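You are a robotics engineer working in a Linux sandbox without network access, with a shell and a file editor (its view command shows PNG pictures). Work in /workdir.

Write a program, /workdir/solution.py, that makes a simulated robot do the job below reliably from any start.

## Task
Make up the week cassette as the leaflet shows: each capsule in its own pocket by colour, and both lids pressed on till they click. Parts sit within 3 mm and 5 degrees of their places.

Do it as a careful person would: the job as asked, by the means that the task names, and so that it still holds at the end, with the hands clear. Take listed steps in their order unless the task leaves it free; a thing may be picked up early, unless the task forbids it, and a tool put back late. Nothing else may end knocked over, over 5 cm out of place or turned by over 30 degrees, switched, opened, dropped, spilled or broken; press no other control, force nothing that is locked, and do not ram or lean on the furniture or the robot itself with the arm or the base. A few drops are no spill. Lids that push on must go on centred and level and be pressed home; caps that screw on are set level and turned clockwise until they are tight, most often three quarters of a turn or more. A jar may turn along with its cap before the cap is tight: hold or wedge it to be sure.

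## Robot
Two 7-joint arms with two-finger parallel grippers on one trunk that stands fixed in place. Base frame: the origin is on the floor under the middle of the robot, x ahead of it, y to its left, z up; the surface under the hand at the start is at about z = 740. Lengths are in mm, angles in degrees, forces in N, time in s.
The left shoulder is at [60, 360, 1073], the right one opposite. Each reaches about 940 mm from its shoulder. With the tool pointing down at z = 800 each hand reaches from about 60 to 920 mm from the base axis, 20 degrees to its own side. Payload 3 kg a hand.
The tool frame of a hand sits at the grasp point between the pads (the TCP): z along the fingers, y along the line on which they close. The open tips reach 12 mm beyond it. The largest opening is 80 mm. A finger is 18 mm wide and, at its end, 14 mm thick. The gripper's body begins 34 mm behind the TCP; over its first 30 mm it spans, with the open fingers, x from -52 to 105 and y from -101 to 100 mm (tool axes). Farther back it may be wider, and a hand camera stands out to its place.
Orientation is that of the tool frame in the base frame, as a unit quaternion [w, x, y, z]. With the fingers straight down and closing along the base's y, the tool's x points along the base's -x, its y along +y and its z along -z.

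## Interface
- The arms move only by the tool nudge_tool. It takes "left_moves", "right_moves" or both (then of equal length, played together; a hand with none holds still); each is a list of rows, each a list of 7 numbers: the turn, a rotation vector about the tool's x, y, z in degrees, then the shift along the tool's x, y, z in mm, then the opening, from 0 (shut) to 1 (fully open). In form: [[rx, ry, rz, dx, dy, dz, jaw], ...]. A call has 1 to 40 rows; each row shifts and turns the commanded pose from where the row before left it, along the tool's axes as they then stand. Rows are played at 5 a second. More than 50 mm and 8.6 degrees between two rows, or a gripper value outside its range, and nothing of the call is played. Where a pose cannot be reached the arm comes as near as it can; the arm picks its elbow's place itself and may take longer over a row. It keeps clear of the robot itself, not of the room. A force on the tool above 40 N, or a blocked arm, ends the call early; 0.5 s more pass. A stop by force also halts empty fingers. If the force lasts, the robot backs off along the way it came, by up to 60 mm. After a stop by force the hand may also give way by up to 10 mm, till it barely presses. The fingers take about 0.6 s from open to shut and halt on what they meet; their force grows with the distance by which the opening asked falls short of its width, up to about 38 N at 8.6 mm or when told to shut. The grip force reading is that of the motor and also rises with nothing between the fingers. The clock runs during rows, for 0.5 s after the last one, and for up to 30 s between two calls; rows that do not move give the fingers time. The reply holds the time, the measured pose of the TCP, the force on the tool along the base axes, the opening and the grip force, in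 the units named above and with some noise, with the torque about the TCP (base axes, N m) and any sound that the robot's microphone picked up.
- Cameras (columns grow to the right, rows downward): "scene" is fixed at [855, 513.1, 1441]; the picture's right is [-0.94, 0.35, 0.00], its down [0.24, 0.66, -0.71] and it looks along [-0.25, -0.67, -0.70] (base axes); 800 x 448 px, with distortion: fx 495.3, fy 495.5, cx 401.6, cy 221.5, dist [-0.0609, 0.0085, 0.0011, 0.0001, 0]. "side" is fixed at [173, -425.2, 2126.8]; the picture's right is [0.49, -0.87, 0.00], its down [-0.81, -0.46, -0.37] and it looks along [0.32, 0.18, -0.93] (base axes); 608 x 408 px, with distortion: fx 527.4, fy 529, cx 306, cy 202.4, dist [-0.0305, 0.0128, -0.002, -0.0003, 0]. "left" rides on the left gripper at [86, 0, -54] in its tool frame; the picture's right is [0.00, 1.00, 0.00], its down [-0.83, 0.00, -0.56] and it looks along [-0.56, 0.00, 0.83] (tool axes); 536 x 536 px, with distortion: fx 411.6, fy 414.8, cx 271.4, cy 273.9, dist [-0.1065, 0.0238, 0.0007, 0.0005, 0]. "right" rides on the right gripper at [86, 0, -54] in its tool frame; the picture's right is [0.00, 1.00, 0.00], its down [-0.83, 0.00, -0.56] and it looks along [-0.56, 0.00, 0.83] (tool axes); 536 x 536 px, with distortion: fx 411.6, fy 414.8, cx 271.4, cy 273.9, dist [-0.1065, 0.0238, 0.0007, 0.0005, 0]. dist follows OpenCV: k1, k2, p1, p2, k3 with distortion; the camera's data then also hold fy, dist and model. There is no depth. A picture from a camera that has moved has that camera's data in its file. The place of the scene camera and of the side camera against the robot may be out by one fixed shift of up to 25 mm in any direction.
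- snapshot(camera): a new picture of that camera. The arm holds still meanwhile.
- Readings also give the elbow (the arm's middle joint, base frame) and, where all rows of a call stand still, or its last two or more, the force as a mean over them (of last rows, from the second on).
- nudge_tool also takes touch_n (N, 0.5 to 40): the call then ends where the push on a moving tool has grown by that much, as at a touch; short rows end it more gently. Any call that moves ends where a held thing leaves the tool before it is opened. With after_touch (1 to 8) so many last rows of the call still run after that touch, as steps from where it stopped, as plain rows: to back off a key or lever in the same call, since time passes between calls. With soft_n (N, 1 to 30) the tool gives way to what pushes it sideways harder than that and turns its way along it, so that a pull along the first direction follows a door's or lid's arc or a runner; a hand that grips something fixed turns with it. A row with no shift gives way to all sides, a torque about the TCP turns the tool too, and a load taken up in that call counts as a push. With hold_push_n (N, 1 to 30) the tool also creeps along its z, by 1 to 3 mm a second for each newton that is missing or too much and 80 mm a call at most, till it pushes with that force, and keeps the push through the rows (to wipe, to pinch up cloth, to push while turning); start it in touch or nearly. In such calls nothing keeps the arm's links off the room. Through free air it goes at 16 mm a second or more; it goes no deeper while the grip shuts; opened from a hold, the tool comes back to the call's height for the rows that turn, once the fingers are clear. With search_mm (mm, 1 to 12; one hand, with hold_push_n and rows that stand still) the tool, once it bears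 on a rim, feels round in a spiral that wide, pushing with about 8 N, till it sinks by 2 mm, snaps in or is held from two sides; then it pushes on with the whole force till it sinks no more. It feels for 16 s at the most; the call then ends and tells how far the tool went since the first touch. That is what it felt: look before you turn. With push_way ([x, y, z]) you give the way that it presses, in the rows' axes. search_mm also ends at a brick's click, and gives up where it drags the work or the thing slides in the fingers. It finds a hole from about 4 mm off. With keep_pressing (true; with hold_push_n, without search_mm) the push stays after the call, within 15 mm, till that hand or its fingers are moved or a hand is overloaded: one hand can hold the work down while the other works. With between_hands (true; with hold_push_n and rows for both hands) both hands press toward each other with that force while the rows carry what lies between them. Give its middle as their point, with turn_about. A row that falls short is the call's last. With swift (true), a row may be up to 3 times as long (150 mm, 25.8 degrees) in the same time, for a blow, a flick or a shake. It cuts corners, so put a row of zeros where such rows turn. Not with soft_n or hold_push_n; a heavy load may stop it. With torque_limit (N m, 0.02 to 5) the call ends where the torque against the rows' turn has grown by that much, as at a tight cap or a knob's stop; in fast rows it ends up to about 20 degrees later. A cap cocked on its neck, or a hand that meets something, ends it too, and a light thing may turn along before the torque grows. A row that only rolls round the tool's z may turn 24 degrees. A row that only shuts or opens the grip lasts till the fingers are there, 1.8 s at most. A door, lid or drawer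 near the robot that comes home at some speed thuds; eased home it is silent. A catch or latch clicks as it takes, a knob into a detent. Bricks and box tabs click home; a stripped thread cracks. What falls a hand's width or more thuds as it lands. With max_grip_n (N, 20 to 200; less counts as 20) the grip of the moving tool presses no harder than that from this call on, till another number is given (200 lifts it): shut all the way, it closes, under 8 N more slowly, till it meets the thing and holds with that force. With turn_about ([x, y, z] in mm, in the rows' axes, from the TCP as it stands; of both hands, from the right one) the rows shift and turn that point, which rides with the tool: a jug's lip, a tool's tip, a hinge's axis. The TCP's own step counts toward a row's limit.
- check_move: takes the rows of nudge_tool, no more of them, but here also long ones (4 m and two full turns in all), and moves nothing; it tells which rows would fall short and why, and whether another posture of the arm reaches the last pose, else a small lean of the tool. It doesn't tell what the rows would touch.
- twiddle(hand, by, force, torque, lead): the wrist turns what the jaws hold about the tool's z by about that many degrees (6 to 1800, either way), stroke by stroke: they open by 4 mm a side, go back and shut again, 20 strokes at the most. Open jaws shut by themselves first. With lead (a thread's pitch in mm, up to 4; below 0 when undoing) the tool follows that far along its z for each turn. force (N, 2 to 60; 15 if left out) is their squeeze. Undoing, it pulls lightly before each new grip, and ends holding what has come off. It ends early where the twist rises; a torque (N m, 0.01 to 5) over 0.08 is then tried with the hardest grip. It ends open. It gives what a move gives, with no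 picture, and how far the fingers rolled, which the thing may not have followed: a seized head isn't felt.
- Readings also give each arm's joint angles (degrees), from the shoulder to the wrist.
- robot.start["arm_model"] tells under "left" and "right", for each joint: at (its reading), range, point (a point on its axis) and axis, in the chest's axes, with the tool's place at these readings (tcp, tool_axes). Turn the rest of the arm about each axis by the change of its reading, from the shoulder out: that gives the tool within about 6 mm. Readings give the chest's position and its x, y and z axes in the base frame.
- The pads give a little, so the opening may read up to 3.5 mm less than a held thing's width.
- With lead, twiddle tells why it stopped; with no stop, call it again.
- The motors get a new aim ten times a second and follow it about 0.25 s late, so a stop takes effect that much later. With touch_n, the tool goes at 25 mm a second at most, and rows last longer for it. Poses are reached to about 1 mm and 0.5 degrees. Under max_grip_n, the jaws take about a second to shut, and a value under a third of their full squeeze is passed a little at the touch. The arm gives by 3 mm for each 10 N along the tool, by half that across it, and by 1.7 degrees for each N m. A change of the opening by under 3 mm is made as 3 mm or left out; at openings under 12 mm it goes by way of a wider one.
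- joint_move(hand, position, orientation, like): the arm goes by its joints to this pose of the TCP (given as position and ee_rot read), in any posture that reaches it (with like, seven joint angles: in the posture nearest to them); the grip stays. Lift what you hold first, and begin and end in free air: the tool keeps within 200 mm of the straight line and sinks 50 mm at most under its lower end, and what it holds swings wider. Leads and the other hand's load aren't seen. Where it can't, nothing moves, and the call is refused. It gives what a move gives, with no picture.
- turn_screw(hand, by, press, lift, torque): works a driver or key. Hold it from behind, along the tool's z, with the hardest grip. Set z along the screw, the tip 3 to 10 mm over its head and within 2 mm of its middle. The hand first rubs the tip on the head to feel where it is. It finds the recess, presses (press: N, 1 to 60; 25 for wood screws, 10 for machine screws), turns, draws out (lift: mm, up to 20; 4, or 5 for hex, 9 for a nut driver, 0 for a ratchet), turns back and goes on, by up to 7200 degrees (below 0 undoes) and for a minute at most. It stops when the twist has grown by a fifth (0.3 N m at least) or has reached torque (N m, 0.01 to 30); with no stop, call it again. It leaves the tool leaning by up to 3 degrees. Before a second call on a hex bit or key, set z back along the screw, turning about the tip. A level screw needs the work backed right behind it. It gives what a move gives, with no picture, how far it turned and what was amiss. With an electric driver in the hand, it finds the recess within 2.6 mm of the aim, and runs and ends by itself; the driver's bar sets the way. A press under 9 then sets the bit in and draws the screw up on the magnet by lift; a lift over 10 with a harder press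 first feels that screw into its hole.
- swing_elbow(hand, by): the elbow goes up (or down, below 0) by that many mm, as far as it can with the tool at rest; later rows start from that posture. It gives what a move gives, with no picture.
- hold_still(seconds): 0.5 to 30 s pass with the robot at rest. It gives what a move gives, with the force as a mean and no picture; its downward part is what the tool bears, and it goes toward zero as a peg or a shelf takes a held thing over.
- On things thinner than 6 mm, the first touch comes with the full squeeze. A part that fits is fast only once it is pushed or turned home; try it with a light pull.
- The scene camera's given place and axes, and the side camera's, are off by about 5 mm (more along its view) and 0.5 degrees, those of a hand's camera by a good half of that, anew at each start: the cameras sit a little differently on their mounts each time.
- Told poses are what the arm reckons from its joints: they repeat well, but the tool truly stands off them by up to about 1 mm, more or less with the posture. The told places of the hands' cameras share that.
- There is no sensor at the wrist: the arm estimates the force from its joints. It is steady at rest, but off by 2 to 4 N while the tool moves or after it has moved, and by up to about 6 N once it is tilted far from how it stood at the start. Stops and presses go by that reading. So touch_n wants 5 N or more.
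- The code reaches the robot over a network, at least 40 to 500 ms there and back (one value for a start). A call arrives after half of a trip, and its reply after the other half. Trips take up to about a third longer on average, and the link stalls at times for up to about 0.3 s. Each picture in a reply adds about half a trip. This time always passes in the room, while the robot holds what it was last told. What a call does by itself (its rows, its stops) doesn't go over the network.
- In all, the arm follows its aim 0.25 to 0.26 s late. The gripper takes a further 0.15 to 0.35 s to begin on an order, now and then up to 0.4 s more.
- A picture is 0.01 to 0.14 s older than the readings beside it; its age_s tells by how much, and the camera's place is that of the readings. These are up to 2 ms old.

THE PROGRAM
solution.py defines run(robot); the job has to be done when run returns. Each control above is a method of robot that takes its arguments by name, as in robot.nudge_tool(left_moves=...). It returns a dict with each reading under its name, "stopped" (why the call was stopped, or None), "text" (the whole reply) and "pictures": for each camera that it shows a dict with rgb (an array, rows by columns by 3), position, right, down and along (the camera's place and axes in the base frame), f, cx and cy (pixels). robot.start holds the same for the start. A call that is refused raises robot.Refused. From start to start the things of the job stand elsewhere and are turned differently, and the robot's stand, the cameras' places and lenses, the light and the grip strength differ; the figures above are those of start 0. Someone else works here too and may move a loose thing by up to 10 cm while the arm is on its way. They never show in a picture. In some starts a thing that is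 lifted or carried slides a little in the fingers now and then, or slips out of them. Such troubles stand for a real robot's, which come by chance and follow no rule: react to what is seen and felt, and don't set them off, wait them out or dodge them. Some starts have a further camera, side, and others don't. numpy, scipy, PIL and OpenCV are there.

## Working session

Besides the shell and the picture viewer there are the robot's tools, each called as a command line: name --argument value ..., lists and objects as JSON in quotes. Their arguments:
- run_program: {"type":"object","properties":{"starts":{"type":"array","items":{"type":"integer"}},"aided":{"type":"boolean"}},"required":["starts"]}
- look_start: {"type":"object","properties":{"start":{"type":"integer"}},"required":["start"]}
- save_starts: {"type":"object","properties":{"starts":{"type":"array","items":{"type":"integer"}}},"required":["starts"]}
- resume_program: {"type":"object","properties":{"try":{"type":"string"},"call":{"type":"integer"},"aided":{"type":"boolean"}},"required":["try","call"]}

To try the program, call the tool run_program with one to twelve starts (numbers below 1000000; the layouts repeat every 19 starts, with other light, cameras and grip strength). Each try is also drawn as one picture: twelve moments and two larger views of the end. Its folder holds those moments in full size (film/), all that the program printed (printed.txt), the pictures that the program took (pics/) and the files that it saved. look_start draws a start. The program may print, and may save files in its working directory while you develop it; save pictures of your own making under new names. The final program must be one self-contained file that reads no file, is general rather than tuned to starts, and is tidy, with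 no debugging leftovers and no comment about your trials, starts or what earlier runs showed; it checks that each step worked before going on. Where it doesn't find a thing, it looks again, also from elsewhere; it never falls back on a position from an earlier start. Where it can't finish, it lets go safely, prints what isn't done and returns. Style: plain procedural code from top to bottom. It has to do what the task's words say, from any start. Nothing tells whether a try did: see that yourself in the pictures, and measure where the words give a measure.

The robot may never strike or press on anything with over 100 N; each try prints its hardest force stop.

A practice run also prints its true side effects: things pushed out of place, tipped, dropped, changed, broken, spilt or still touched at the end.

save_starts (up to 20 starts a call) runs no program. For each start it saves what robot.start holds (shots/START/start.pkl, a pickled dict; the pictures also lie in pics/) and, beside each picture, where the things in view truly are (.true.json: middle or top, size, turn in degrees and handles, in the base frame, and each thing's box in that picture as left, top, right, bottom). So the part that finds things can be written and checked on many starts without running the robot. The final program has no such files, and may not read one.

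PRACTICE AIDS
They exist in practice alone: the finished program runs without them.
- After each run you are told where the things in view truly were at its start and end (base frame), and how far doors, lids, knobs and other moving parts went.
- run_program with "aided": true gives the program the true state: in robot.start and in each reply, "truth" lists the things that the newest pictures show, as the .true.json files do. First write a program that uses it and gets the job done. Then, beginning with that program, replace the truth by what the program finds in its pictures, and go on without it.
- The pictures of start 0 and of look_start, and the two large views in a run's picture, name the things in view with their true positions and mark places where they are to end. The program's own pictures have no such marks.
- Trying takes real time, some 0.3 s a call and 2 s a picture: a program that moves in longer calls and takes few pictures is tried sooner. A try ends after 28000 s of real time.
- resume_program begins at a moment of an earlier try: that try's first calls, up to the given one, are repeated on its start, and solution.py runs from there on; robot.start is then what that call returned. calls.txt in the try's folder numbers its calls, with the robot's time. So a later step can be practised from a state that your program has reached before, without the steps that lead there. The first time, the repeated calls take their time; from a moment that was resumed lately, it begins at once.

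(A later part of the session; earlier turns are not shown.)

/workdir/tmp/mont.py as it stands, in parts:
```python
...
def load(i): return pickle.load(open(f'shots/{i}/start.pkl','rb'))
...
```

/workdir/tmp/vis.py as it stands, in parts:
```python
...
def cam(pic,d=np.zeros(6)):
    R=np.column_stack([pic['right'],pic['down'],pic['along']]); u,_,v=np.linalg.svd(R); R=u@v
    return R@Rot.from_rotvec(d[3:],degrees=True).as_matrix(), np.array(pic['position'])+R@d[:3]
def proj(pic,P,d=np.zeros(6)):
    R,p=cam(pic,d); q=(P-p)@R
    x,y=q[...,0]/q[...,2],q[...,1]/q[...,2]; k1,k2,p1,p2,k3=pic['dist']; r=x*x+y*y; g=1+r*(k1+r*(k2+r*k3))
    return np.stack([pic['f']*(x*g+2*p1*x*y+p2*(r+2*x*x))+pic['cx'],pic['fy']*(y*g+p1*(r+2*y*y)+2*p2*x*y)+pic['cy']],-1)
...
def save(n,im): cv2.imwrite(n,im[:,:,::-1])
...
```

```bash
cd /workdir; cat tmp/cal1.py; cat tmp/cal2.py; cat tmp/m.py; cat tmp/base2.py
```

```text
import sys; sys.path.insert(0,'tmp')
from vis import *
L=pickle.load(open('runs/003_start0/log.pkl','rb'))
V=[L[i]['pic'] for i in (0,1,2,3,4,5,6,7,8,9)]
def model(q):
    bx,by0,by1,lx,ly,lz=q
    parts=[rect(-96,96,-62,62,14,4,8)]
    for s in (1,-1):
        parts+=[seg((-81,s*by0,14),(81,s*by0,14)),seg((-81,s*by1,14),(81,s*by1,14)),seg((bx,s*10,14),(bx,s*50,14)),seg((-bx,s*10,14),(-bx,s*23,14)),seg((-bx,s*37,14),(-bx,s*50,14))]
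    n0=sum(map(len,parts))
    for s in (1,-1):
        parts+=[seg((-78,s*30+e*ly,lz),(78,s*30+e*ly,lz)) for e in(1,-1)]+[seg((e*lx,s*30-17,lz),(e*lx,s*30+17,lz)) for e in (1,-1)]
    return np.vstack(parts),n0
x=np.r_[np.zeros(6),663,-188,740,-128,81,10,50,78,17,4.2,np.zeros(6*len(V))]
def world(x,k):
    M,n0=model(x[10:16]); R=Rz(x[9]); return M[:,:3]@R.T+x[6:9],M[:,3:]@R.T,M,n0
for it,rng in enumerate([8,6,4,3,2,2,2]):
    obs=[]
    for k,p in enumerate(V):
        P,T,M,n0=world(x,k); d=x[:6]+x[16+6*k:22+6*k]
        e,n,ok,off=edges(p,P,T,d,rng)
        c=(cam(p,d)[1]-x[6:9])@Rz(x[9]); h=M[:,:3]+(c-M[:,:3])*((14-M[:,2])/(c[2]-M[:,2]))[:,None]
        ok[n0:]&=((abs(h[:,0])<79)&(abs(abs(h[:,1])-30)<18))[n0:]
        obs.append((e,n,ok))
    def f(x):
        P=world(x,0)[0]
        r=[((proj(p,P[o[2]],x[:6]+x[16+6*k:22+6*k])-o[0][o[2]])*o[1][o[2]]).sum(1) for k,(p,o) in enumerate(zip(V,obs))]
        return np.r_[np.concatenate(r),(x[16:].reshape(-1,6)*([.5]*3+[3]*3)).ravel()*(10 if it<3 else 1),(x[10:16]-[81,10,50,78,17,4.2])*(100 if it<3 else .1)]
    s=least_squares(f,x,loss='soft_l1',f_scale=.4); x=s.x
    print(rng,np.round(x[:16],2),np.median(abs(s.fun)).round(3))
print(x[16:].reshape(-1,6).round(2)); np.save('tmp/d0.npy',x[:6])
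import sys; sys.path.insert(0,'tmp')
from vis import *
np.set_printoptions(suppress=True,precision=2,linewidth=160)
L=pickle.load(open('runs/003_start0/log.pkl','rb')); d0=np.load('tmp/d0.npy')
def fit(idx,model,pose,q0,vis=None):
    V=[L[i]['pic'] for i in idx]; nq=len(q0)
    x=np.r_[pose,q0,np.zeros(3*len(V))]
    def world(x):
        M=model(x[3:3+nq]); R=Rz(x[2]); return M[:,:3]@R.T+[x[0],x[1],0],M[:,3:]@R.T
    for it,rng in enumerate([4,3,2,2,1.5,1.5]):
        obs=[]
        for k,p in enumerate(V):
            P,T=world(x); d=d0+np.r_[x[3+nq+3*k:6+nq+3*k],0,0,0]
            e,n,ok,off=edges(p,P,T,d,rng)
            if vis: ok&=vis(model(x[3:3+nq]),(cam(p,d)[1]-[x[0],x[1],0])@Rz(x[2]))
            obs.append((e,n,ok))
        def f(x):
            P=world(x)[0]
            r=[((proj(p,P[o[2]],d0+np.r_[x[3+nq+3*k:6+nq+3*k],0,0,0])-o[0][o[2]])*o[1][o[2]]).sum(1) for k,(p,o) in enumerate(zip(V,obs))]
            return np.r_[np.concatenate(r),x[3+nq:]*1.5]
        s=least_squares(f,x,loss='soft_l1',f_scale=.4); x=s.x
    print(x[:3+nq],np.median(abs(s.fun)).round(3)); print(x[3+nq:])
def strip(q):
    l,w,z,pl,pw,pitch,bl,bw,bz=q
    return np.vstack([rect(-l,l,-w,w,z,4,4)]+[rect(k*pitch-pl,k*pitch+pl,-pw,pw,z,4,4.5) for k in range(-3,4)]+[rect(k*pitch-6,k*pitch+6,-14,14,bz,4,4.5)*[1,1,1,1,1,1]+np.c_[np.where(abs(rect(-6,6,-14,14,0,4,4.5)[:,0])==6,np.sign(rect(-6,6,-14,14,0,4,4.5)[:,0])*(bl-6),0),np.where(abs(rect(-6,6,-14,14,0,4,4.5)[:,1])==14,np.sign(rect(-6,6,-14,14,0,4,4.5)[:,1])*(bw-14),0),np.zeros((len(rect(-6,6,-14,14,0,4,4.5)),4))] for k in range(-3,4)])
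def svis(M,c):
    h=M[:,:3]+(c-M[:,:3])*((762-M[:,2])/(c[2]-M[:,2]))[:,None]
    return (M[:,2]>757)|((abs(h[:,0]-np.round(M[:,0]/22)*22)<7)&(abs(h[:,1])<14.5))
import itertools
n0=None
def strip2(q):
    l,w,z,pl,pw,pitch,bl,bw,bz=q
    def r(cx,a,b,z,na,nb):
        return np.array([[cx+t*(a-4),s*b,z,1,0,0] for s in(1,-1) for t in np.linspace(-1,1,na)]+[[cx+s*a,t*(b-4),z,0,1,0] for s in(1,-1) for t in np.linspace(-1,1,nb)])
    return np.vstack([r(0,l,w,z,38,8)]+[r(k*pitch,pl,pw,z,3,6) for k in range(-3,4)]+[r(k*pitch,bl,bw,bz,2,5) for k in range(-3,4)])
fit([13,14,15,16,17,18,19,20,21],strip2,[633.5,-488,-83],[80,19,762,8.5,16,22,6,14,746],svis)
fit([13,14,15,16],strip2,[565.5,-496,-83],[80,19,762,8.5,16,22,6,14,746],svis)
def r(cx,a,b,z,na,nb,t0=4):
        return np.array([[cx+t*(a-t0),s*b,z,1,0,0] for s in(1,-1) for t in np.linspace(-1,1,na)]+[[cx+s*a,t*(b-t0),z,0,1,0] for s in(1,-1) for t in np.linspace(-1,1,nb)])
def lid(q):
    l,w,z,hl,hw,hz,bz=q
    return np.vstack([r(0,l,w,z,38,8),r(0,hl,hw,hz,8,3,2),r(0,l,w,bz,38,8)])
def lvis(M,c):
    out=np.where(M[:,3]==1,np.sign(M[:,1])*(c[1]-M[:,1]),np.sign(M[:,0])*(c[0]-M[:,0]))
    return np.where(M[:,2]<747,out>25,np.where(M[:,2]<755,out<0,True))
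fit([17,18,19,20,21,22,23],lid,[702,-479.5,-83],[82.5,21.3,751,16,6,761,744],lvis)
import sys,cv2,numpy as np
# m.py out cols scale rot files...
out,cols,sc,rot=sys.argv[1],int(sys.argv[2]),float(sys.argv[3]),int(sys.argv[4]); fs=sys.argv[5:]
ims=[]
for f in fs:
    im=cv2.imread(f)
    if rot: im=im[::-1,::-1]
    im=cv2.resize(im,None,fx=sc,fy=sc,interpolation=cv2.INTER_CUBIC if sc>1 else cv2.INTER_AREA)
    cv2.putText(im,f.split('/')[-1][:-4],(5,15),0,.5,(0,0,255),1); ims.append(im)
H=max(i.shape[0] for i in ims);W=max(i.shape[1] for i in ims)
ims=[np.pad(i,((0,H-i.shape[0]),(0,W-i.shape[1]),(0,0))) for i in ims]
while len(ims)%cols: ims.append(ims[0]*0)
cv2.imwrite(out,np.vstack([np.hstack(ims[k:k+cols]) for k in range(0,len(ims),cols)]))
import numpy as np, cv2, pickle
from scipy.spatial.transform import Rotation as Rot
np.set_printoptions(suppress=True,precision=2)
def rot_of(q): return Rot.from_quat([q[1],q[2],q[3],q[0]]).as_matrix()
def Rz(a): return Rot.from_euler('z',a,degrees=True).as_matrix()
def down(yaw=0): return Rz(yaw)@np.diag([-1.,1,-1])
S={'log':[],'yaw':{'left':0,'right':0},'jaw':{'left':1,'right':1}}
def rep(tag,h,r):
    S['r']=r
    extra={k:v for k,v in r.items() if not k.startswith(('left','right','chest')) and k not in('text','pictures','truth','time_s','stopped')}
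    print(tag,h[0],r[h+'_position'],'F',r[h+'_force'],'T',r[h+'_torque'],'w',r[h+'_width'],r[h+'_gripper_force'],r['stopped'],extra)
def go(robot,h,p,yaw=None,step=40,**k):
    r=S['r']; p0=np.array(r[h+'_position']); R0=rot_of(r[h+'_ee_rot']); y0=S['yaw'][h]
    if yaw is None: yaw=y0
    n=int(max(1,np.ceil(np.linalg.norm(p-p0)/step),np.ceil(abs(yaw-y0)/7.5)))
    rows=[];R=R0
    for i in range(1,n+1):
        R1=down(y0+(yaw-y0)*i/n)
        rows.append([*map(float,Rot.from_matrix(R.T@R1).as_rotvec(degrees=True)),*map(float,R.T@(p-p0)/n),S['jaw'][h]]);R=R1
    S['yaw'][h]=yaw
    if not k: rows+=[[0,0,0,0,0,0,S['jaw'][h]]]
    for a in range(0,len(rows),40): r=robot.nudge_tool(**{h+'_moves':rows[a:a+40]},**k)
    rep('go %s'%np.round(p,1),h,r); return r
def fine(robot,h,p,tol=.5):
    for i in range(4):
        if np.linalg.norm(np.array(S['r'][h+'_position'])-p)<tol: break
        go(robot,h,p)
def jaw(robot,h,w,**k):
    S['jaw'][h]=w/80
    r=robot.nudge_tool(**{h+'_moves':[[0,0,0,0,0,0,w/80]]*2},**k); rep('jaw %s'%w,h,r)
def snap(robot,tag,h='right'):
    s=robot.snapshot(camera=h); r=S['r']
    S['log'].append(dict(tag=tag,pic=s['pictures'][h],r={k:v for k,v in r.items() if k not in('pictures','truth','text')}))
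    pickle.dump(S['log'],open('log.pkl','wb'))
    return s
def truth(s,name):
    for t in s.get('truth',[]):
        if name in t['name']: print('    ',t['name'],t['centre'],t['yaw'],t['tilt'],t['foot_top_z'])
```

View /workdir/start0/pics/000_scene.png

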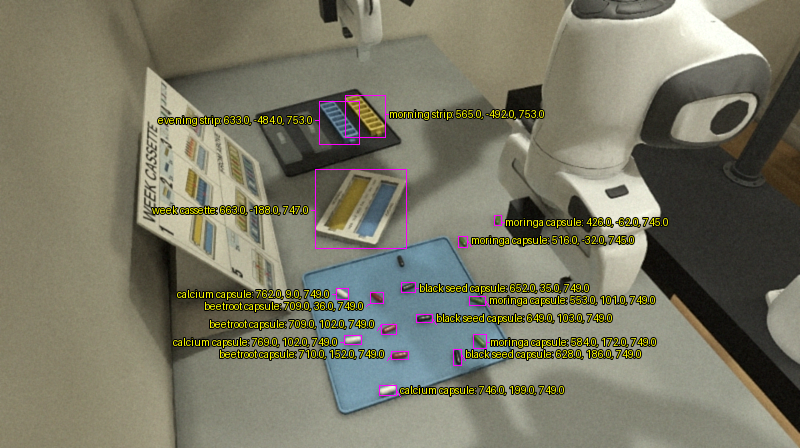

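```bash
cd /workdir; python3 tmp/m.py tmp/a.png 6 0.55 1 $(ls runs/005_start3/pics/*.png | grep -v 000_); cat runs/005_start3/pics/002_left.json; python3 -c "
import pickle
s=pickle.load(open('shots/3/start.pkl','rb')); print(s.keys()); print(s['arm_model']); print({k:(v if k!='rgb' else 0) for k,v in s['pictures']['scene'].items()})"
```

```text
{"position": [379.7, 258.6, 1039.2], "right": [-0.0023, 1.0, 0.0023], "down": [0.9447, 0.0014, 0.3278], "along": [0.3278, 0.003, -0.9447], "f": 411.6, "cx": 271.4, "cy": 273.9, "fy": 414.8, "dist": [-0.1065, 0.0238, 0.0007, 0.0005, 0], "model": "radial", "age_s": 0.041}dict_keys(['stopped', 'text', 'time_s', 'left_position', 'left_ee_rot', 'left_force', 'left_torque', 'left_width', 'left_gripper_force', 'left_joint angles', 'left_elbow', 'right_position', 'right_ee_rot', 'right_force', 'right_torque', 'right_width', 'right_gripper_force', 'right_joint angles', 'right_elbow', 'chest position', 'chest axes', 'pictures', 'arm_model'])
{'left': {'at': [6.62, 1.43, 1.97, 117.52, -0.06, 61.04, 8.65], 'range': [[-164.0, 164.0], [-99.0, 99.0], [-164.0, 164.0], [6.0, 174.0], [-164.0, 164.0], [-33.0, 179.0], [-209.0, 119.0]], 'point': [[60.0, 360.0, 0.0], [60.0, 360.0, 0.0], [67.9, 359.1, 315.9], [149.4, 346.8, 313.8], [521.1, 290.5, 200.1], [521.1, 290.5, 200.1], [608.1, 277.3, 93.1]], 'axis': [[0.0, 0.0, -1.0], [0.1154, 0.9933, 0.0], [-0.0249, 0.0029, -0.9997], [0.1494, 0.9888, -0.0009], [-0.8651, 0.1311, 0.4842], [0.1499, 0.9887, 0.0], [-0.0001, 0.0, 1.0]], 'slides': [False, False, False, False, False, False, False], 'tcp': [608.1, 277.3, -6.9], 'tool_axes': [[-1.0, -0.0005, -0.0001], [-0.0005, 1.0, 0.0], [0.0001, 0.0, -1.0]]}, 'right': {'at': [12.78, -2.74, 5.5, 123.52, 0.3, 59.21, 18.1], 'range': [[-164.0, 164.0], [-99.0, 99.0], [-164.0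, 164.0], [6.0, 174.0], [-164.0, 164.0], [-33.0, 179.0], [-209.0, 119.0]], 'point': [[60.0, -360.0, 0.0], [60.0, -360.0, 0.0], [45.3, -363.3, 315.6], [123.5, -337.5, 319.6], [477.0, -221.4, 193.9], [477.0, -221.4, 193.9], [560.7, -194.0, 86.9]], 'axis': [[0.0, 0.0, 1.0], [-0.2212, 0.9752, 0.0], [-0.0467, -0.0106, 0.9989], [-0.3135, 0.9496, -0.0046], [0.8165, 0.2671, -0.5118], [-0.3109, 0.9504, -0.0001], [0.0001, -0.0001, -1.0]], 'slides': [False, False, False, False, False, False, False], 'tcp': [560.7, -194.1, -13.1], 'tool_axes': [[-1.0, -0.0003, -0.0001], [-0.0003, 1.0, -0.0001], [0.0001, -0.0001, -1.0]]}}
{'position': array([ 137.8, -721.7, 1580.9]), 'right': array([ 0.7292, -0.6843,  0.    ]), 'down': array([-0.5061, -0.5392, -0.6732]), 'along': array([ 0.4607,  0.4909, -0.7395]), 'f': 568.2, 'cx': 401.6, 'cy': 221.5, 'fy': 568.5, 'dist': array([-0.0609,  0.0085,  0.0011,  0.0001,  0.    ]), 'model': 'radial', 'age_s': 0.066, 'rgb': 0}
```

View /workdir/tmp/a.png

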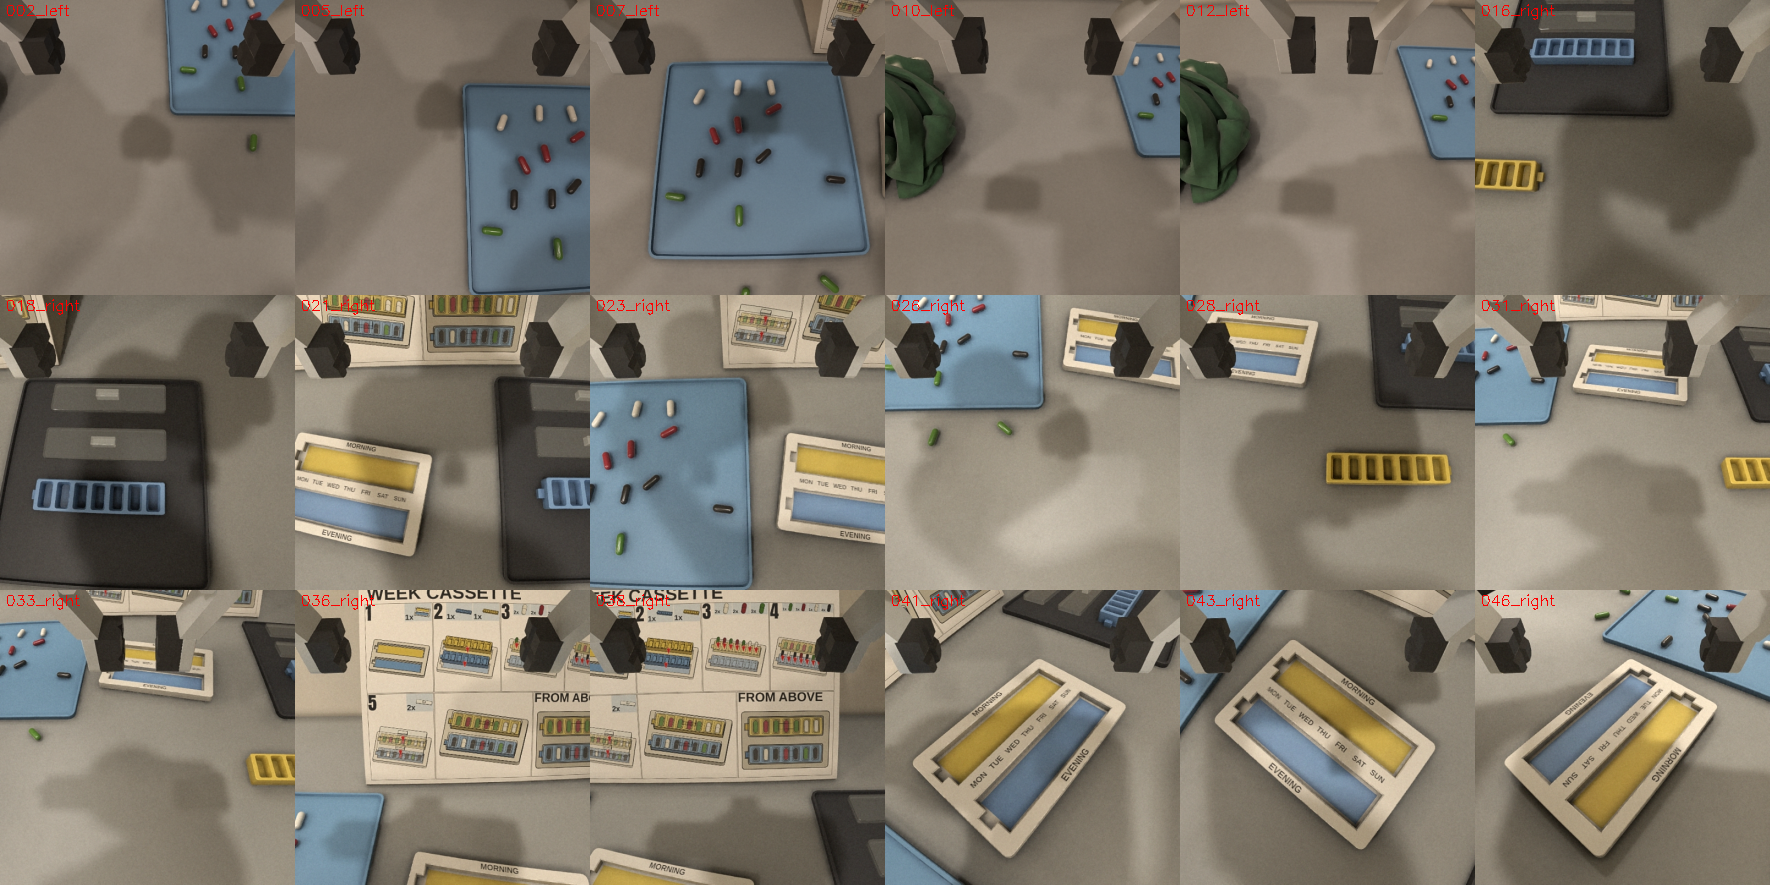

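```bash
cd /workdir; cat > tmp/f1.py <<'E'
import sys; sys.path.insert(0,'tmp')
from vis import *
L=pickle.load(open('runs/003_start0/log.pkl','rb'))
ims=[]
for i in (24,26,27,28):
    print(L[i]['r']['right_width'])
    im=L[i]['pic']['rgb'][::-1,::-1][:170]
    im=(255*(im/255.)**.6).astype(np.uint8)
    ims.append(cv2.resize(im,None,fx=2.5,fy=2.5,interpolation=cv2.INTER_CUBIC))
save('tmp/a.png',np.vstack(ims))
E
python3 tmp/f1.py
```

```text
80.0
40.0
20.0
10.0
```

View /workdir/tmp/a.png

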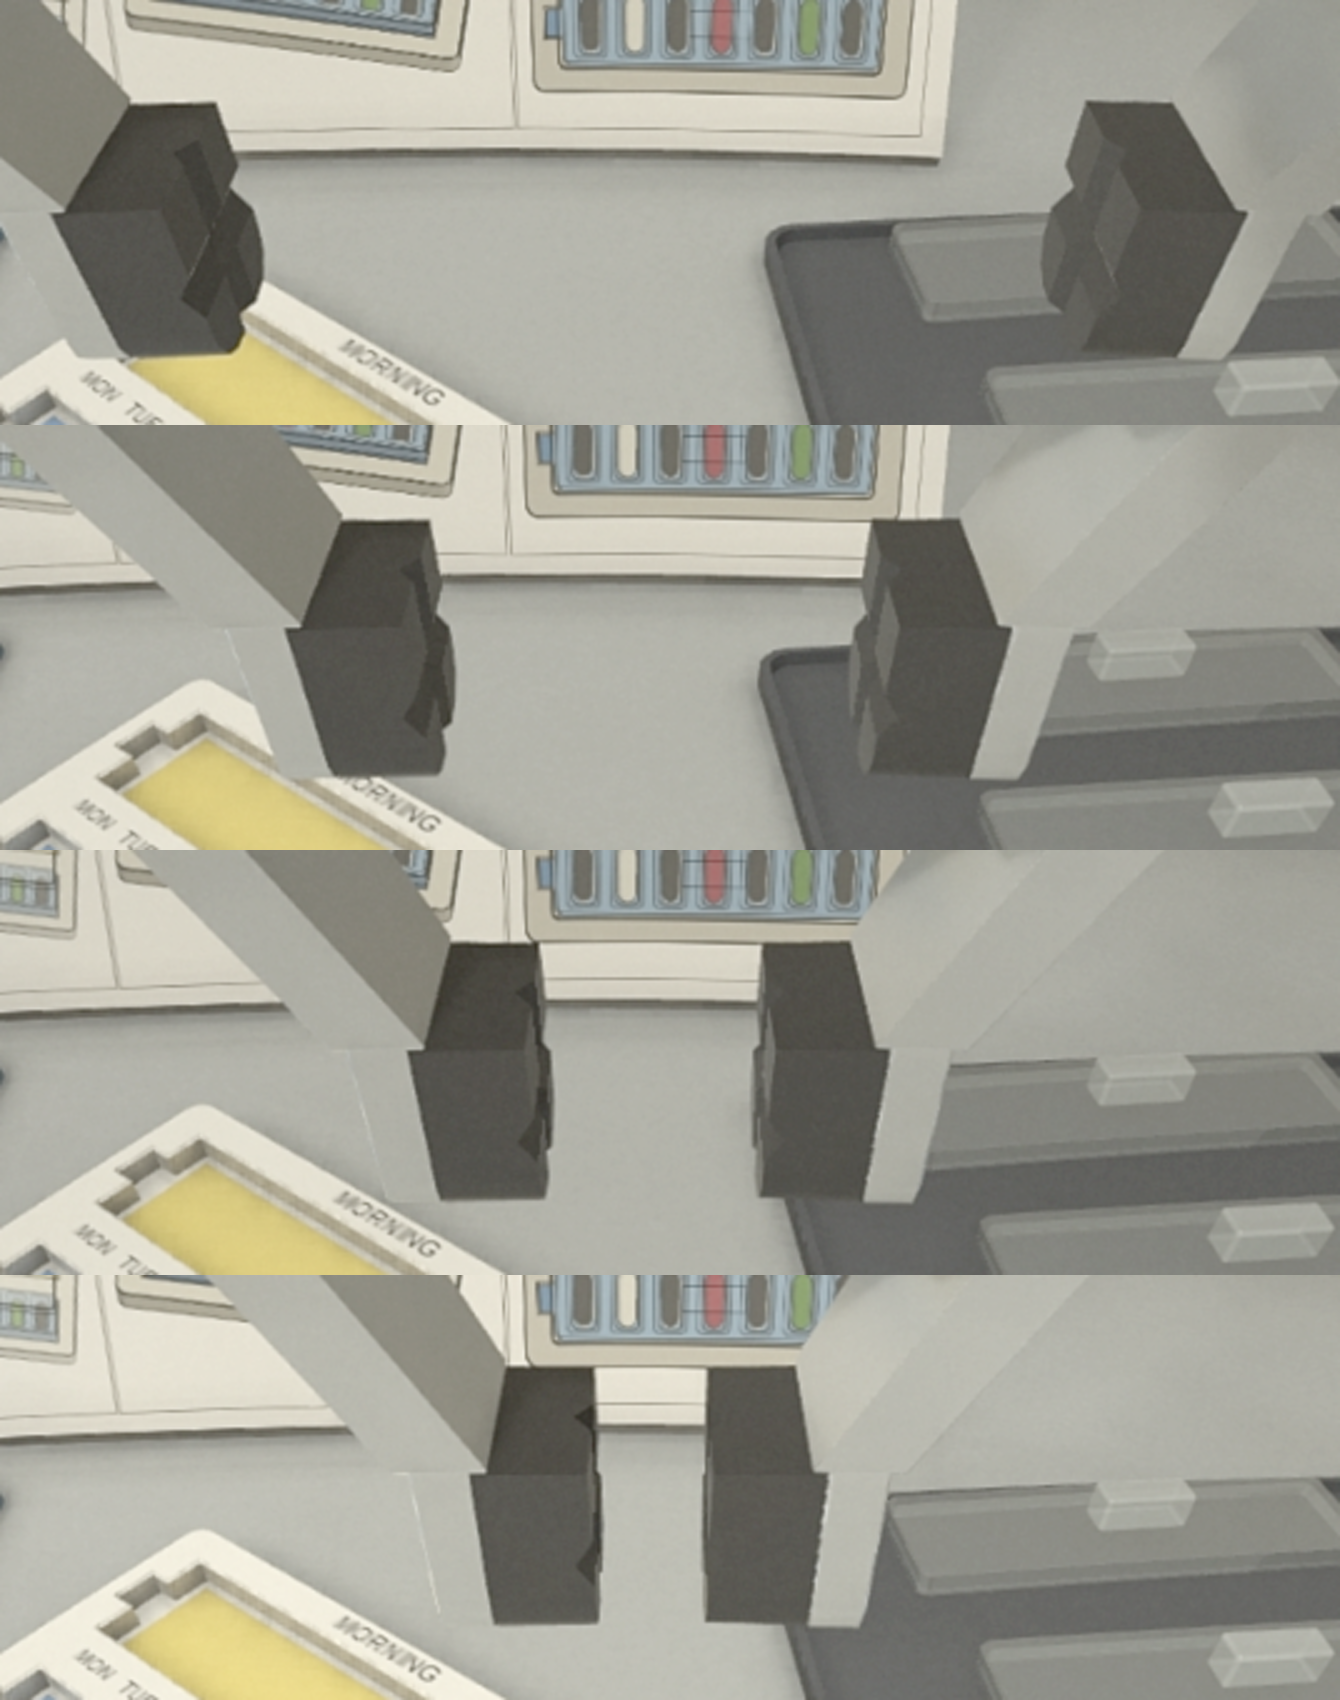

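```bash
cd /workdir; cat > tmp/f2.py <<'E'
import sys; sys.path.insert(0,'tmp')
from vis import *
np.set_printoptions(suppress=True,precision=4,linewidth=160)
for n in range(0,20,2):
    s=pickle.load(open(f'shots/{n}/start.pkl','rb'))
    for h in ('left','right'):
        p=s['pictures'][h]; R,c=cam(p); Rt=np.array(s['arm_model'][h]['tool_axes']).T
        print(n,h,Rt.T@(c-s[h+'_position']),Rt.T@R[:,2],Rt.T@R[:,0],p['f'],p['fy'],p['cx'],p['cy'],p['dist'],p['rgb'].shape)
E
python3 tmp/f2.py; python3 - <<'E'
import pickle
L=pickle.load(open('/workdir/runs/005_start3/log.pkl','rb'))
for t in L['log'][-1]['truth']: print(t)
print(L['log'][-1]['r'])
E
```

```text
0 left [ 86.4737   1.0547 -53.5435] [-0.5623 -0.0011  0.8269] [-0.0001  1.      0.0012] 411.6 414.8 271.4 273.9 [-0.1065  0.0238  0.0007  0.0005  0.    ] (536, 536, 3)
0 right [ 86.0839   0.4483 -54.5258] [-0.5626 -0.0011  0.8267] [-0.      1.      0.0013] 411.6 414.8 271.4 273.9 [-0.1065  0.0238  0.0007  0.0005  0.    ] (536, 536, 3)
2 left [ 86.8383   0.5509 -53.8388] [-0.5628 -0.0002  0.8266] [-0.0003  1.      0.    ] 411.6 414.8 271.4 273.9 [-0.1065  0.0238  0.0007  0.0005  0.    ] (536, 536, 3)
2 right [ 86.5218   0.3696 -54.4656] [-0.5627 -0.0002  0.8267] [-0.0006  1.     -0.0002] 411.6 414.8 271.4 273.9 [-0.1065  0.0238  0.0007  0.0005  0.    ] (536, 536, 3)
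4 left [ 86.426    0.9495 -54.1577] [-0.5618  0.0002  0.8272] [ 0.0002  1.     -0.0001] 411.6 414.8 271.4 273.9 [-0.1065  0.0238  0.0007  0.0005  0.    ] (536, 536, 3)
4 right [ 86.0549   0.3179 -54.7597] [-0.5619  0.0002  0.8272] [ 0.0001  1.     -0.0002] 411.6 414.8 271.4 273.9 [-0.1065  0.0238  0.0007  0.0005  0.    ] (536, 536, 3)
6 left [ 85.8866  -0.7581 -53.863 ] [-0.5623 -0.0017  0.8269] [-0.0024  1.      0.0005] 411.6 414.8 271.4 273.9 [-0.1065  0.0238  0.0007  0.0005  0.    ] (536, 536, 3)
6 right [ 86.2003  -0.342  -54.9999] [-0.5623 -0.002   0.8269] [-0.0025  1.      0.0007] 411.6 414.8 271.4 273.9 [-0.1065  0.0238  0.0007  0.0005  0.    ] (536, 536, 3)
8 left [ 87.1481   0.6745 -53.6211] [-0.5621 -0.0008  0.8271] [-0.0003  1.      0.0008] 411.6 414.8 271.4 273.9 [-0.1065  0.0238  0.0007  0.0005  0.    ] (536, 536, 3)
8 right [ 86.3221   0.4882 -54.8654] [-0.5618 -0.0011  0.8272] [-0.0004  1.      0.001 ] 411.6 414.8 271.4 273.9 [-0.1065  0.0238  0.0007  0.0005  0.    ] (536, 536, 3)
10 left [ 86.0949   0.5775 -52.6087] [-0.561  -0.0001  0.8278] [-0.0012  1.     -0.0007] 411.6 414.8 271.4 273.9 [-0.1065  0.0238  0.0007  0.0005  0.    ] (536, 536, 3)
10 right [ 86.3999   0.3282 -54.6999] [-0.5609  0.0002  0.8279] [-0.0011  1.     -0.0009] 411.6 414.8 271.4 273.9 [-0.1065  0.0238  0.0007  0.0005  0.    ] (536, 536, 3)
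12 left [ 87.      -0.2913 -53.8   ] [-0.5608  0.0012  0.8279] [ 0.0009  1.     -0.0009] 411.6 414.8 271.4 273.9 [-0.1065  0.0238  0.0007  0.0005  0.    ] (536, 536, 3)
12 right [ 86.6781   0.0023 -54.7347] [-0.561   0.0012  0.8278] [ 0.0009  1.     -0.0008] 411.6 414.8 271.4 273.9 [-0.1065  0.0238  0.0007  0.0005  0.    ] (536, 536, 3)
14 left [ 85.5165  -0.6604 -53.8744] [-0.5626  0.0007  0.8267] [0.0013 1.     0.    ] 411.6 414.8 271.4 273.9 [-0.1065  0.0238  0.0007  0.0005  0.    ] (536, 536, 3)
14 right [ 86.0402  -0.3389 -54.7946] [-0.5628  0.0009  0.8266] [ 0.0012  1.     -0.0003] 411.6 414.8 271.4 273.9 [-0.1065  0.0238  0.0007  0.0005  0.    ] (536, 536, 3)
16 left [ 86.394    0.8745 -54.0086] [-0.5626 -0.001   0.8267] [-0.0004  1.      0.001 ] 411.6 414.8 271.4 273.9 [-0.1065  0.0238  0.0007  0.0005  0.    ] (536, 536, 3)
16 right [ 85.9836   0.189  -54.8258] [-0.5627 -0.001   0.8267] [-0.0004  1.      0.001 ] 411.6 414.8 271.4 273.9 [-0.1065  0.0238  0.0007  0.0005  0.    ] (536, 536, 3)
18 left [ 87.1208  -0.5224 -53.8655] [-0.5613  0.0004  0.8276] [ 0.0006  1.     -0.0001] 411.6 414.8 271.4 273.9 [-0.1065  0.0238  0.0007  0.0005  0.    ] (536, 536, 3)
18 right [ 86.5343   0.1934 -54.8039] [-0.5615  0.0001  0.8275] [ 0.0001  1.     -0.    ] 411.6 414.8 271.4 273.9 [-0.1065  0.0238  0.0007  0.0005  0.    ] (536, 536, 3)
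{'name': 'week cassette', 'centre': [643.0, -177.0, 747.0], 'size': [192.0, 124.0, 14.0], 'yaw': -100.0, 'tilt': 0, 'foot_top_z': [740.0, 754.0]}
{'name': 'morning strip', 'centre': [441.0, -377.0, 749.0], 'size': [168.0, 38.0, 18.0], 'yaw': 88.0, 'tilt': 0, 'foot_top_z': [740.0, 758.0]}
{'name': 'moringa capsule', 'centre': [580.0, 119.0, 749.0], 'size': [25.0, 10.0, 10.0], 'yaw': 0.0, 'tilt': 0, 'foot_top_z': [744.0, 754.0]}
{'name': 'beetroot capsule', 'centre': [700.0, 120.0, 749.0], 'size': [25.0, 10.0, 10.0], 'yaw': 7.0, 'tilt': 0, 'foot_top_z': [744.0, 754.0]}
{'name': 'moringa capsule', 'centre': [486.0, 113.0, 745.0], 'size': [25.0, 10.0, 10.0], 'yaw': -13.0, 'tilt': 0, 'foot_top_z': [740.0, 750.0]}
{'name': 'beetroot capsule', 'centre': [724.0, 69.0, 749.0], 'size': [25.0, 10.0, 10.0], 'yaw': -59.0, 'tilt': 0, 'foot_top_z': [744.0, 754.0]}
{'name': 'moringa capsule', 'centre': [500.0, 13.0, 745.0], 'size': [25.0, 10.0, 10.0], 'yaw': 49.0, 'tilt': 0, 'foot_top_z': [740.0, 750.0]}
{'name': 'calcium capsule', 'centre': [760.0, 120.0, 749.0], 'size': [25.0, 10.0, 10.0], 'yaw': -7.0, 'tilt': 0, 'foot_top_z': [744.0, 754.0]}
{'name': 'calcium capsule', 'centre': [760.0, 70.0, 749.0], 'size': [25.0, 10.0, 10.0], 'yaw': 7.0, 'tilt': 0, 'foot_top_z': [744.0, 754.0]}
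{'name': 'evening strip', 'centre': [637.0, -501.0, 753.0], 'size': [168.0, 38.0, 18.0], 'yaw': -92.0, 'tilt': 0, 'foot_top_z': [744.0, 762.0]}
{'name': 'black seed capsule', 'centre': [639.0, 169.0, 749.0], 'size': [25.0, 10.0, 10.0], 'yaw': -7.0, 'tilt': 0, 'foot_top_z': [744.0, 754.0]}
{'name': 'calcium capsule', 'centre': [744.0, 176.0, 749.0], 'size': [25.0, 10.0, 10.0], 'yaw': 156.0, 'tilt': 0, 'foot_top_z': [744.0, 754.0]}
{'name': 'black seed capsule', 'centre': [640.0, 119.0, 749.0], 'size': [25.0, 10.0, 10.0], 'yaw': -7.0, 'tilt': 0, 'foot_top_z': [744.0, 754.0]}
{'name': 'beetroot capsule', 'centre': [683.0, 152.0, 749.0], 'size': [25.0, 10.0, 10.0], 'yaw': -159.0, 'tilt': 0, 'foot_top_z': [744.0, 754.0]}
{'name': 'black seed capsule', 'centre': [655.0, 86.0, 749.0], 'size': [25.0, 10.0, 10.0], 'yaw': 133.0, 'tilt': 0, 'foot_top_z': [744.0, 754.0]}
{'name': 'moringa capsule', 'centre': [602.0, 199.0, 749.0], 'size': [25.0, 10.0, 10.0], 'yaw': -97.0, 'tilt': 0, 'foot_top_z': [744.0, 754.0]}
{'stopped': None, 'time_s': 57.1, 'left_position': [419.7, 520.0, 965.6], 'left_ee_rot': [-0.002, 0.001, 1.0, -0.001], 'left_force': [0.4, 0.3, 1.5], 'left_mean force': [0.59, 0.3, 1.61], 'left_torque': [0.03, 0.04, -0.02], 'left_width': 13.9, 'left_gripper_force': 0.0, 'left_joint angles': [-7.7, -17.9, -17.0, 154.4, -7.6, 43.2, -18.5], 'left_elbow': [35.0, 381.2, 1398.0], 'right_position': [664.7, -214.8, 883.6], 'right_ee_rot': [0.001, 0.867, -0.498, 0.0], 'right_force': [2.4, -0.9, -0.5], 'right_mean force': [1.91, -0.54, -0.61], 'right_torque': [0.08, 0.28, 0.0], 'right_width': 79.9, 'right_gripper_force': 0.0, 'right_joint angles': [-10.3, 29.1, 25.2, 110.7, -17.3, 44.0, -95.5], 'right_elbow': [281.8, -365.0, 1313.0], "right joints allow a turn about the tool's z of":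 [260.0, -130.0], 'chest position': [-0.1, -0.1, 1072.8], 'chest axes': [[1.0, 0.0, 0.0], [0.0, 1.0, 0.0], [0.0, 0.0, 1.0]]}
```

```bash
cd /workdir; cat > tmp/f2.py <<'E'
import sys; sys.path.insert(0,'tmp')
from vis import *
np.set_printoptions(suppress=True,precision=3,linewidth=160)
def rot_of(q): return Rot.from_quat([q[1],q[2],q[3],q[0]]).as_matrix()
for n in (0,3,6):
    L=pickle.load(open(f'runs/005_start{n}/log.pkl','rb'))['log']
    for e in L:
        h=e['hand'];p=e['pic']; R,c=cam(p); Rt=rot_of(e['r'][h+'_ee_rot'])
        print(n,h,e['tag'],Rt.T@(c-e['r'][h+'_position']),Rt.T@R[:,2],Rt.T@R[:,0],e['r'][h+'_width'],p['age_s'])
E
python3 tmp/f2.py
```

```text
0 left survey [ 86.292   1.272 -53.473] [-0.563 -0.002  0.827] [-0.001  1.     0.001] 80.0 0.03
0 left survey [ 87.022   1.013 -53.486] [-0.563 -0.001  0.826] [0.001 1.    0.002] 80.0 0.045
0 left survey [ 86.285   0.932 -53.785] [-0.562 -0.003  0.827] [-0.001  1.     0.002] 80.0 0.034
0 left finger [ 86.491   0.459 -53.752] [-0.562  0.001  0.827] [ 0.001  1.    -0.001] 44.0 0.025
0 left finger [ 86.62    1.138 -53.783] [-0.563 -0.     0.826] [-0.  1.  0.] 14.0 0.051
0 right survey [ 86.441   0.868 -54.928] [-0.564 -0.003  0.826] [-0.003  1.     0.001] 80.0 0.023
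0 right survey [ 86.608   0.369 -54.778] [-0.564 -0.002  0.826] [-0.002  1.     0.001] 80.0 0.052
0 right survey [ 86.324  -0.132 -54.952] [-0.562 -0.002  0.827] [-0.001  1.     0.002] 80.0 0.037
0 right survey [ 86.319   0.606 -54.86 ] [-0.562 -0.001  0.827] [0.    1.    0.001] 80.0 0.045
0 right survey [ 86.292   0.163 -55.023] [-0.562 -0.002  0.827] [0.001 1.    0.003] 80.0 0.024
0 right survey [ 86.189   0.492 -55.344] [-0.561 -0.001  0.828] [-0.001  1.     0.001] 80.0 0.025
0 right finger [ 86.199   0.345 -54.7  ] [-0.562 -0.001  0.827] [-0.001  1.     0.   ] 44.0 0.034
0 right finger [ 86.205   0.583 -54.7  ] [-0.562 -0.     0.827] [0.    1.    0.001] 14.0 0.053
0 right leaflet [ 85.899   0.325 -54.968] [-0.563 -0.001  0.826] [0.001 1.    0.002] 80.0 0.041
0 right leaflet [ 86.189   0.076 -54.957] [-0.564  0.     0.826] [0.001 1.    0.   ] 80.0 0.033
0 right cassette [ 86.434   0.231 -55.213] [-0.563  0.001  0.827] [ 0.001  1.    -0.   ] 80.0 0.052
0 right cassette [ 86.167   0.408 -55.208] [-0.561 -0.     0.828] [-0.001  1.    -0.   ] 80.0 0.023
0 right cassette [ 85.951  -0.247 -54.786] [-0.562  0.001  0.827] [ 0.001  1.    -0.   ] 80.0 0.024
3 left survey [ 86.397  -0.814 -53.859] [-0.56   0.     0.828] [0.001 1.    0.   ] 79.9 0.041
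3 left survey [ 87.087  -0.6   -53.674] [-0.56  -0.001  0.828] [-0.002  1.    -0.001] 79.9 0.044
3 left survey [ 87.234  -1.019 -53.533] [-0.561 -0.001  0.828] [-0.001  1.     0.001] 79.9 0.029
3 left finger [ 87.123  -0.986 -53.75 ] [-0.56  -0.001  0.828] [-0.001  1.     0.   ] 43.9 0.027
3 left finger [ 86.963  -0.574 -54.072] [-0.559 -0.002  0.829] [-0.002  1.     0.001] 13.9 0.031
3 right survey [ 86.847   0.342 -54.506] [-0.562 -0.002  0.827] [-0.001  1.     0.001] 79.9 0.027
3 right survey [ 87.11    0.141 -54.332] [-0.562 -0.001  0.827] [-0.001  1.     0.001] 79.9 0.043
3 right survey [ 86.777  -0.127 -54.629] [-0.562 -0.002  0.827] [-0.002  1.     0.001] 79.9 0.035
3 right survey [ 86.626  -0.315 -54.462] [-0.562 -0.001  0.827] [-0.001  1.     0.   ] 79.9 0.025
3 right survey [ 86.776  -0.153 -54.895] [-0.56  -0.002  0.828] [-0.001  1.     0.002] 79.9 0.021
3 right survey [ 86.442   0.273 -54.608] [-0.558 -0.002  0.83 ] [-0.002  1.     0.001] 79.9 0.021
3 right finger [ 86.209  -0.564 -54.827] [-0.56  -0.001  0.829] [-0.001  1.    -0.   ] 43.9 0.022
3 right finger [ 86.711   0.099 -55.026] [-0.56  -0.001  0.829] [-0.002  1.     0.   ] 13.9 0.026
3 right leaflet [ 86.291  -0.245 -54.674] [-0.562 -0.002  0.827] [-0.001  1.     0.002] 79.9 0.025
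3 right leaflet [ 86.405  -0.234 -54.819] [-0.561 -0.001  0.828] [0.001 1.    0.001] 79.9 0.046
3 right cassette [ 86.145  -0.627 -54.971] [-0.561 -0.002  0.827] [-0.     1.     0.002] 79.9 0.029
3 right cassette [ 86.671   0.055 -54.849] [-0.561  0.001  0.828] [-0.001  1.    -0.001] 79.9 0.045
3 right cassette [ 86.173   0.314 -54.414] [-0.564  0.001  0.826] [-0.001  1.    -0.002] 79.9 0.045
6 left survey [ 85.524  -0.797 -54.093] [-0.563 -0.003  0.827] [-0.003  1.     0.001] 80.1 0.038
6 left survey [ 86.06   -0.773 -53.888] [-0.564 -0.002  0.826] [-0.002  1.     0.   ] 80.1 0.038
6 left survey [ 85.648  -0.874 -53.895] [-0.563 -0.001  0.826] [-0.002  1.     0.   ] 80.1 0.04
6 left finger [ 85.579  -1.214 -54.043] [-0.561 -0.002  0.828] [-0.001  1.     0.001] 44.1 0.026
6 left finger [ 85.929  -0.957 -53.885] [-0.562 -0.002  0.827] [-0.003  1.     0.   ] 14.0 0.029
6 right survey [ 86.511  -0.246 -54.803] [-0.563 -0.002  0.826] [-0.002  1.     0.001] 80.1 0.03
6 right survey [ 86.54   -0.322 -54.902] [-0.564 -0.002  0.826] [-0.003  1.     0.   ] 80.1 0.044
6 right survey [ 86.105  -0.549 -54.638] [-0.561  0.001  0.828] [-0.001  1.    -0.002] 80.1 0.028
6 right survey [ 86.455  -0.404 -55.172] [-0.562 -0.003  0.827] [-0.003  1.     0.001] 80.1 0.029
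6 right survey [ 86.125  -0.188 -54.907] [-0.563 -0.001  0.826] [-0.002  1.     0.   ] 80.1 0.049
6 right survey [ 86.459  -0.488 -54.61 ] [-0.563 -0.001  0.826] [-0.002  1.     0.   ] 80.1 0.033
6 right finger [ 85.795  -0.104 -54.673] [-0.561 -0.003  0.828] [-0.003  1.     0.001] 44.1 0.055
6 right finger [ 86.5    -0.163 -54.9  ] [-0.563 -0.002  0.827] [-0.002  1.     0.001] 14.0 0.028
6 right leaflet [ 86.036  -0.189 -54.932] [-0.562 -0.002  0.827] [-0.002  1.     0.002] 80.1 0.028
6 right leaflet [ 86.104  -0.589 -54.744] [-0.562 -0.002  0.827] [-0.002  1.     0.001] 80.1 0.05
6 right cassette [ 86.159  -0.165 -54.836] [-0.563  0.     0.826] [-0.002  1.    -0.002] 80.1 0.026
6 right cassette [ 86.628  -0.516 -54.517] [-0.563 -0.001  0.827] [-0.005  1.    -0.002] 80.1 0.057
6 right cassette [ 86.493   0.48  -54.577] [-0.562 -0.001  0.827] [-0.002  1.    -0.001] 80.1 0.054
```

```bash
cd /workdir; cat > tmp/f2.py <<'E'
import sys; sys.path.insert(0,'tmp')
from vis import *
np.set_printoptions(suppress=True,precision=2,linewidth=160)
def rot_of(q): return Rot.from_quat([q[1],q[2],q[3],q[0]]).as_matrix()
for f,idx in (('003',range(20,30)),('004',range(30))):
    L=pickle.load(open(f'runs/{f}_start0/log.pkl','rb'))
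    for i in idx:
        e=L[i];h='right';p=e['pic']; R,c=cam(p); Rt=rot_of(e['r'][h+'_ee_rot'])
        print(i,e['tag'],e['r'][h+'_position'],p['position'],Rt.T@(c-e['r'][h+'_position']),e['r'][h+'_width'])
E
python3 tmp/f2.py
```

```text
20 lid [699.3, -475.8, 861.1] [ 613.6 -486.2  916.3] [ 86.55   0.36 -54.84] 80.0
21 lid [654.0, -481.8, 839.6] [ 553.7 -493.7  852.6] [ 85.93   0.54 -54.65] 80.0
22 lid [711.5, -496.0, 861.2] [ 667.9 -569.9  916.3] [ 85.8    0.58 -55.1 ] 80.0
23 lid [727.9, -499.8, 861.2] [ 738.6 -585.   916.1] [ 85.96  -0.27 -54.76] 80.0
24 fing [561.4, -299.6, 900.6] [ 475.5 -299.5  955.7] [ 86.01   0.33 -54.93] 80.0
25 fing [561.4, -299.6, 900.6] [ 475.5 -298.6  955.4] [ 86.01   0.55 -54.63] 60.0
26 fing [561.4, -299.6, 900.6] [ 475.5 -298.6  955.4] [ 86.01   0.55 -54.63] 40.0
27 fing [561.4, -299.6, 900.6] [ 475.5 -298.6  955.4] [ 86.01   0.55 -54.63] 20.0
28 fing [561.4, -299.6, 900.6] [ 475.5 -298.6  955.4] [ 86.01   0.55 -54.63] 10.0
29 fing [561.4, -299.6, 900.6] [ 475.5 -298.6  955.4] [ 86.01   0.55 -54.63] 0.0
0 over strip [565.5, -495.9, 819.2] [ 575.8 -581.   874.3] [ 85.73  -0.05 -55.09] 48.0
1 grip strip [565.2, -495.1, 767.0] [ 575.8 -580.4  821.5] [ 85.87  -0.21 -54.63] 37.4
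2 strip high [687.8, -205.7, 829.5] [ 634.8 -273.6  884.3] [ 85.93   0.32 -55.11] 37.4
3 strip hover [687.1, -206.0, 781.8] [ 634.8 -273.6  837.6] [ 85.97   0.13 -55.03] 37.4
4 strip placed [686.7, -206.2, 830.1] [ 633.9 -273.6  884.4] [ 85.52   0.08 -54.45] 46.4
5 over strip [634.1, -488.0, 820.7] [ 644.1 -573.7  875.2] [ 86.21   0.15 -54.61] 46.4
6 grip strip [632.8, -487.4, 766.1] [ 643.  -572.5  821.5] [ 86.09   0.06 -54.8 ] 37.4
7 strip high [640.5, -169.4, 830.9] [ 588.4 -236.9  885.5] [ 85.42   0.23 -54.37] 37.4
8 strip hover [640.0, -169.2, 781.8] [ 586.6 -237.   836.1] [ 85.91   0.32 -54.92] 37.4
9 strip placed [639.8, -168.8, 829.5] [ 586.5 -236.1  884.7] [ 86.04   0.34 -54.9 ] 46.4
10 over cap [425.4, -62.3, 801.8] [ 372.8 -130.4  856.6] [ 86.1   -0.02 -54.72] 21.4
11 over cap low [426.2, -61.6, 770.2] [ 373.  -128.8  825. ] [ 85.81   0.14 -54.65] 21.4
12 grip cap [426.6, -62.3, 753.3] [ 373.1 -130.5  807. ] [ 86.05   0.3  -54.71] 8.7
13 cap hover [727.4, -154.3, 794.2] [ 659.3 -100.2  849.1] [ 87.     0.2  -54.85] 8.7
14 cap low [727.8, -153.9, 777.8] [ 659.4 -101.2  832.4] [ 86.45   0.56 -54.43] 8.7
15 cap placed [726.8, -154.0, 829.9] [ 658.7 -100.6  884.9] [ 86.65   0.58 -54.83] 17.7
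16 over cap [515.9, -31.3, 798.3] [ 519.2 -116.9  853.7] [ 85.82  -0.39 -55.16] 21.7
17 over cap low [515.9, -32.1, 770.3] [ 518.3 -118.   824.4] [ 85.63   0.36 -54.58] 21.7
18 grip cap [518.3, -29.3, 762.4] [ 520.3 -115.5  816.9] [ 86.07  -0.03 -54.74] 0.0
19 cap hover [700.7, -188.6, 795.1] [ 632.1 -135.9  850.4] [ 86.65   0.03 -55.08] 0.0
20 cap low [700.6, -188.6, 777.9] [ 633.  -135.4  832.9] [ 86.16   0.27 -54.78] 0.0
21 cap placed [701.0, -188.3, 831.1] [ 632.9 -135.   885.6] [ 86.37   0.43 -54.67] 18.0
22 over lid [701.1, -480.1, 829.7] [ 711.2 -565.1  884.4] [ 85.77  -0.25 -54.43] 30.0
23 grip lid [702.3, -479.5, 765.2] [ 712.5 -564.7  819.9] [ 85.72  -0.04 -54.84] 11.4
24 lid lifted [702.5, -479.6, 810.0] [ 712.4 -564.8  864.7] [ 85.86  -0.2  -54.56] 11.4
25 lid high [686.0, -206.1, 830.7] [ 633.4 -274.   885.3] [ 86.03   0.52 -54.37] 11.4
26 lid hover [686.9, -206.2, 790.9] [ 634.5 -274.2  845.8] [ 85.9    0.02 -54.82] 11.4
27 lid touch [687.3, -206.2, 780.4] [ 634.4 -274.   835.3] [ 86.04   0.54 -54.83] 11.4
28 lid pressed [688.2, -205.6, 779.2] [ 635.1 -273.7  833.9] [ 86.25   0.32 -54.86] 11.4
29 lid placed [686.2, -206.2, 856.9] [ 633.9 -273.9  911.9] [ 85.6    0.08 -54.92] 30.4
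```

```bash
cd /workdir; cat > tmp/f3.py <<'E'
import sys; sys.path.insert(0,'tmp')
from vis import *
np.set_printoptions(suppress=True,precision=2,linewidth=160)
def rot_of(q): return Rot.from_quat([q[1],q[2],q[3],q[0]]).as_matrix()
L=pickle.load(open('runs/003_start0/log.pkl','rb')); d0=np.load('tmp/d0.npy')
def toolpic(e,h='right'):
    p=dict(e['pic']); p.pop('log',None); p['position']=np.array([86.2,0.25,-54.8]); p['along']=np.array([-.5626,-.001,.8267]); p['right']=np.array([0,1,.0013]); p['down']=np.cross(p['along'],p['right']); return p
ims=[]
for i in (24,26,28):
    p=toolpic(L[i]); w=L[i]['r']['right_width']/2
    im=cv2.resize((255*(p['rgb']/255.)**.6).astype(np.uint8),None,fx=3,fy=3,interpolation=cv2.INTER_CUBIC)
    for s in (1,-1):
        for x in (-9,9):
            for y in (0,10):
                for z in (12,-6):
                    uv=proj(p,np.array([x,s*(w+y),z]),d0); cv2.circle(im,tuple(int(round(v)) for v in (uv+.5)*3-.5),2,(255,0,0) if z>0 else (0,255,0),-1)
    ims.append(im[::-1,::-1][:500])
save('tmp/a.png',np.vstack(ims))
E
python3 tmp/f3.py
```

```text
(no output)
```

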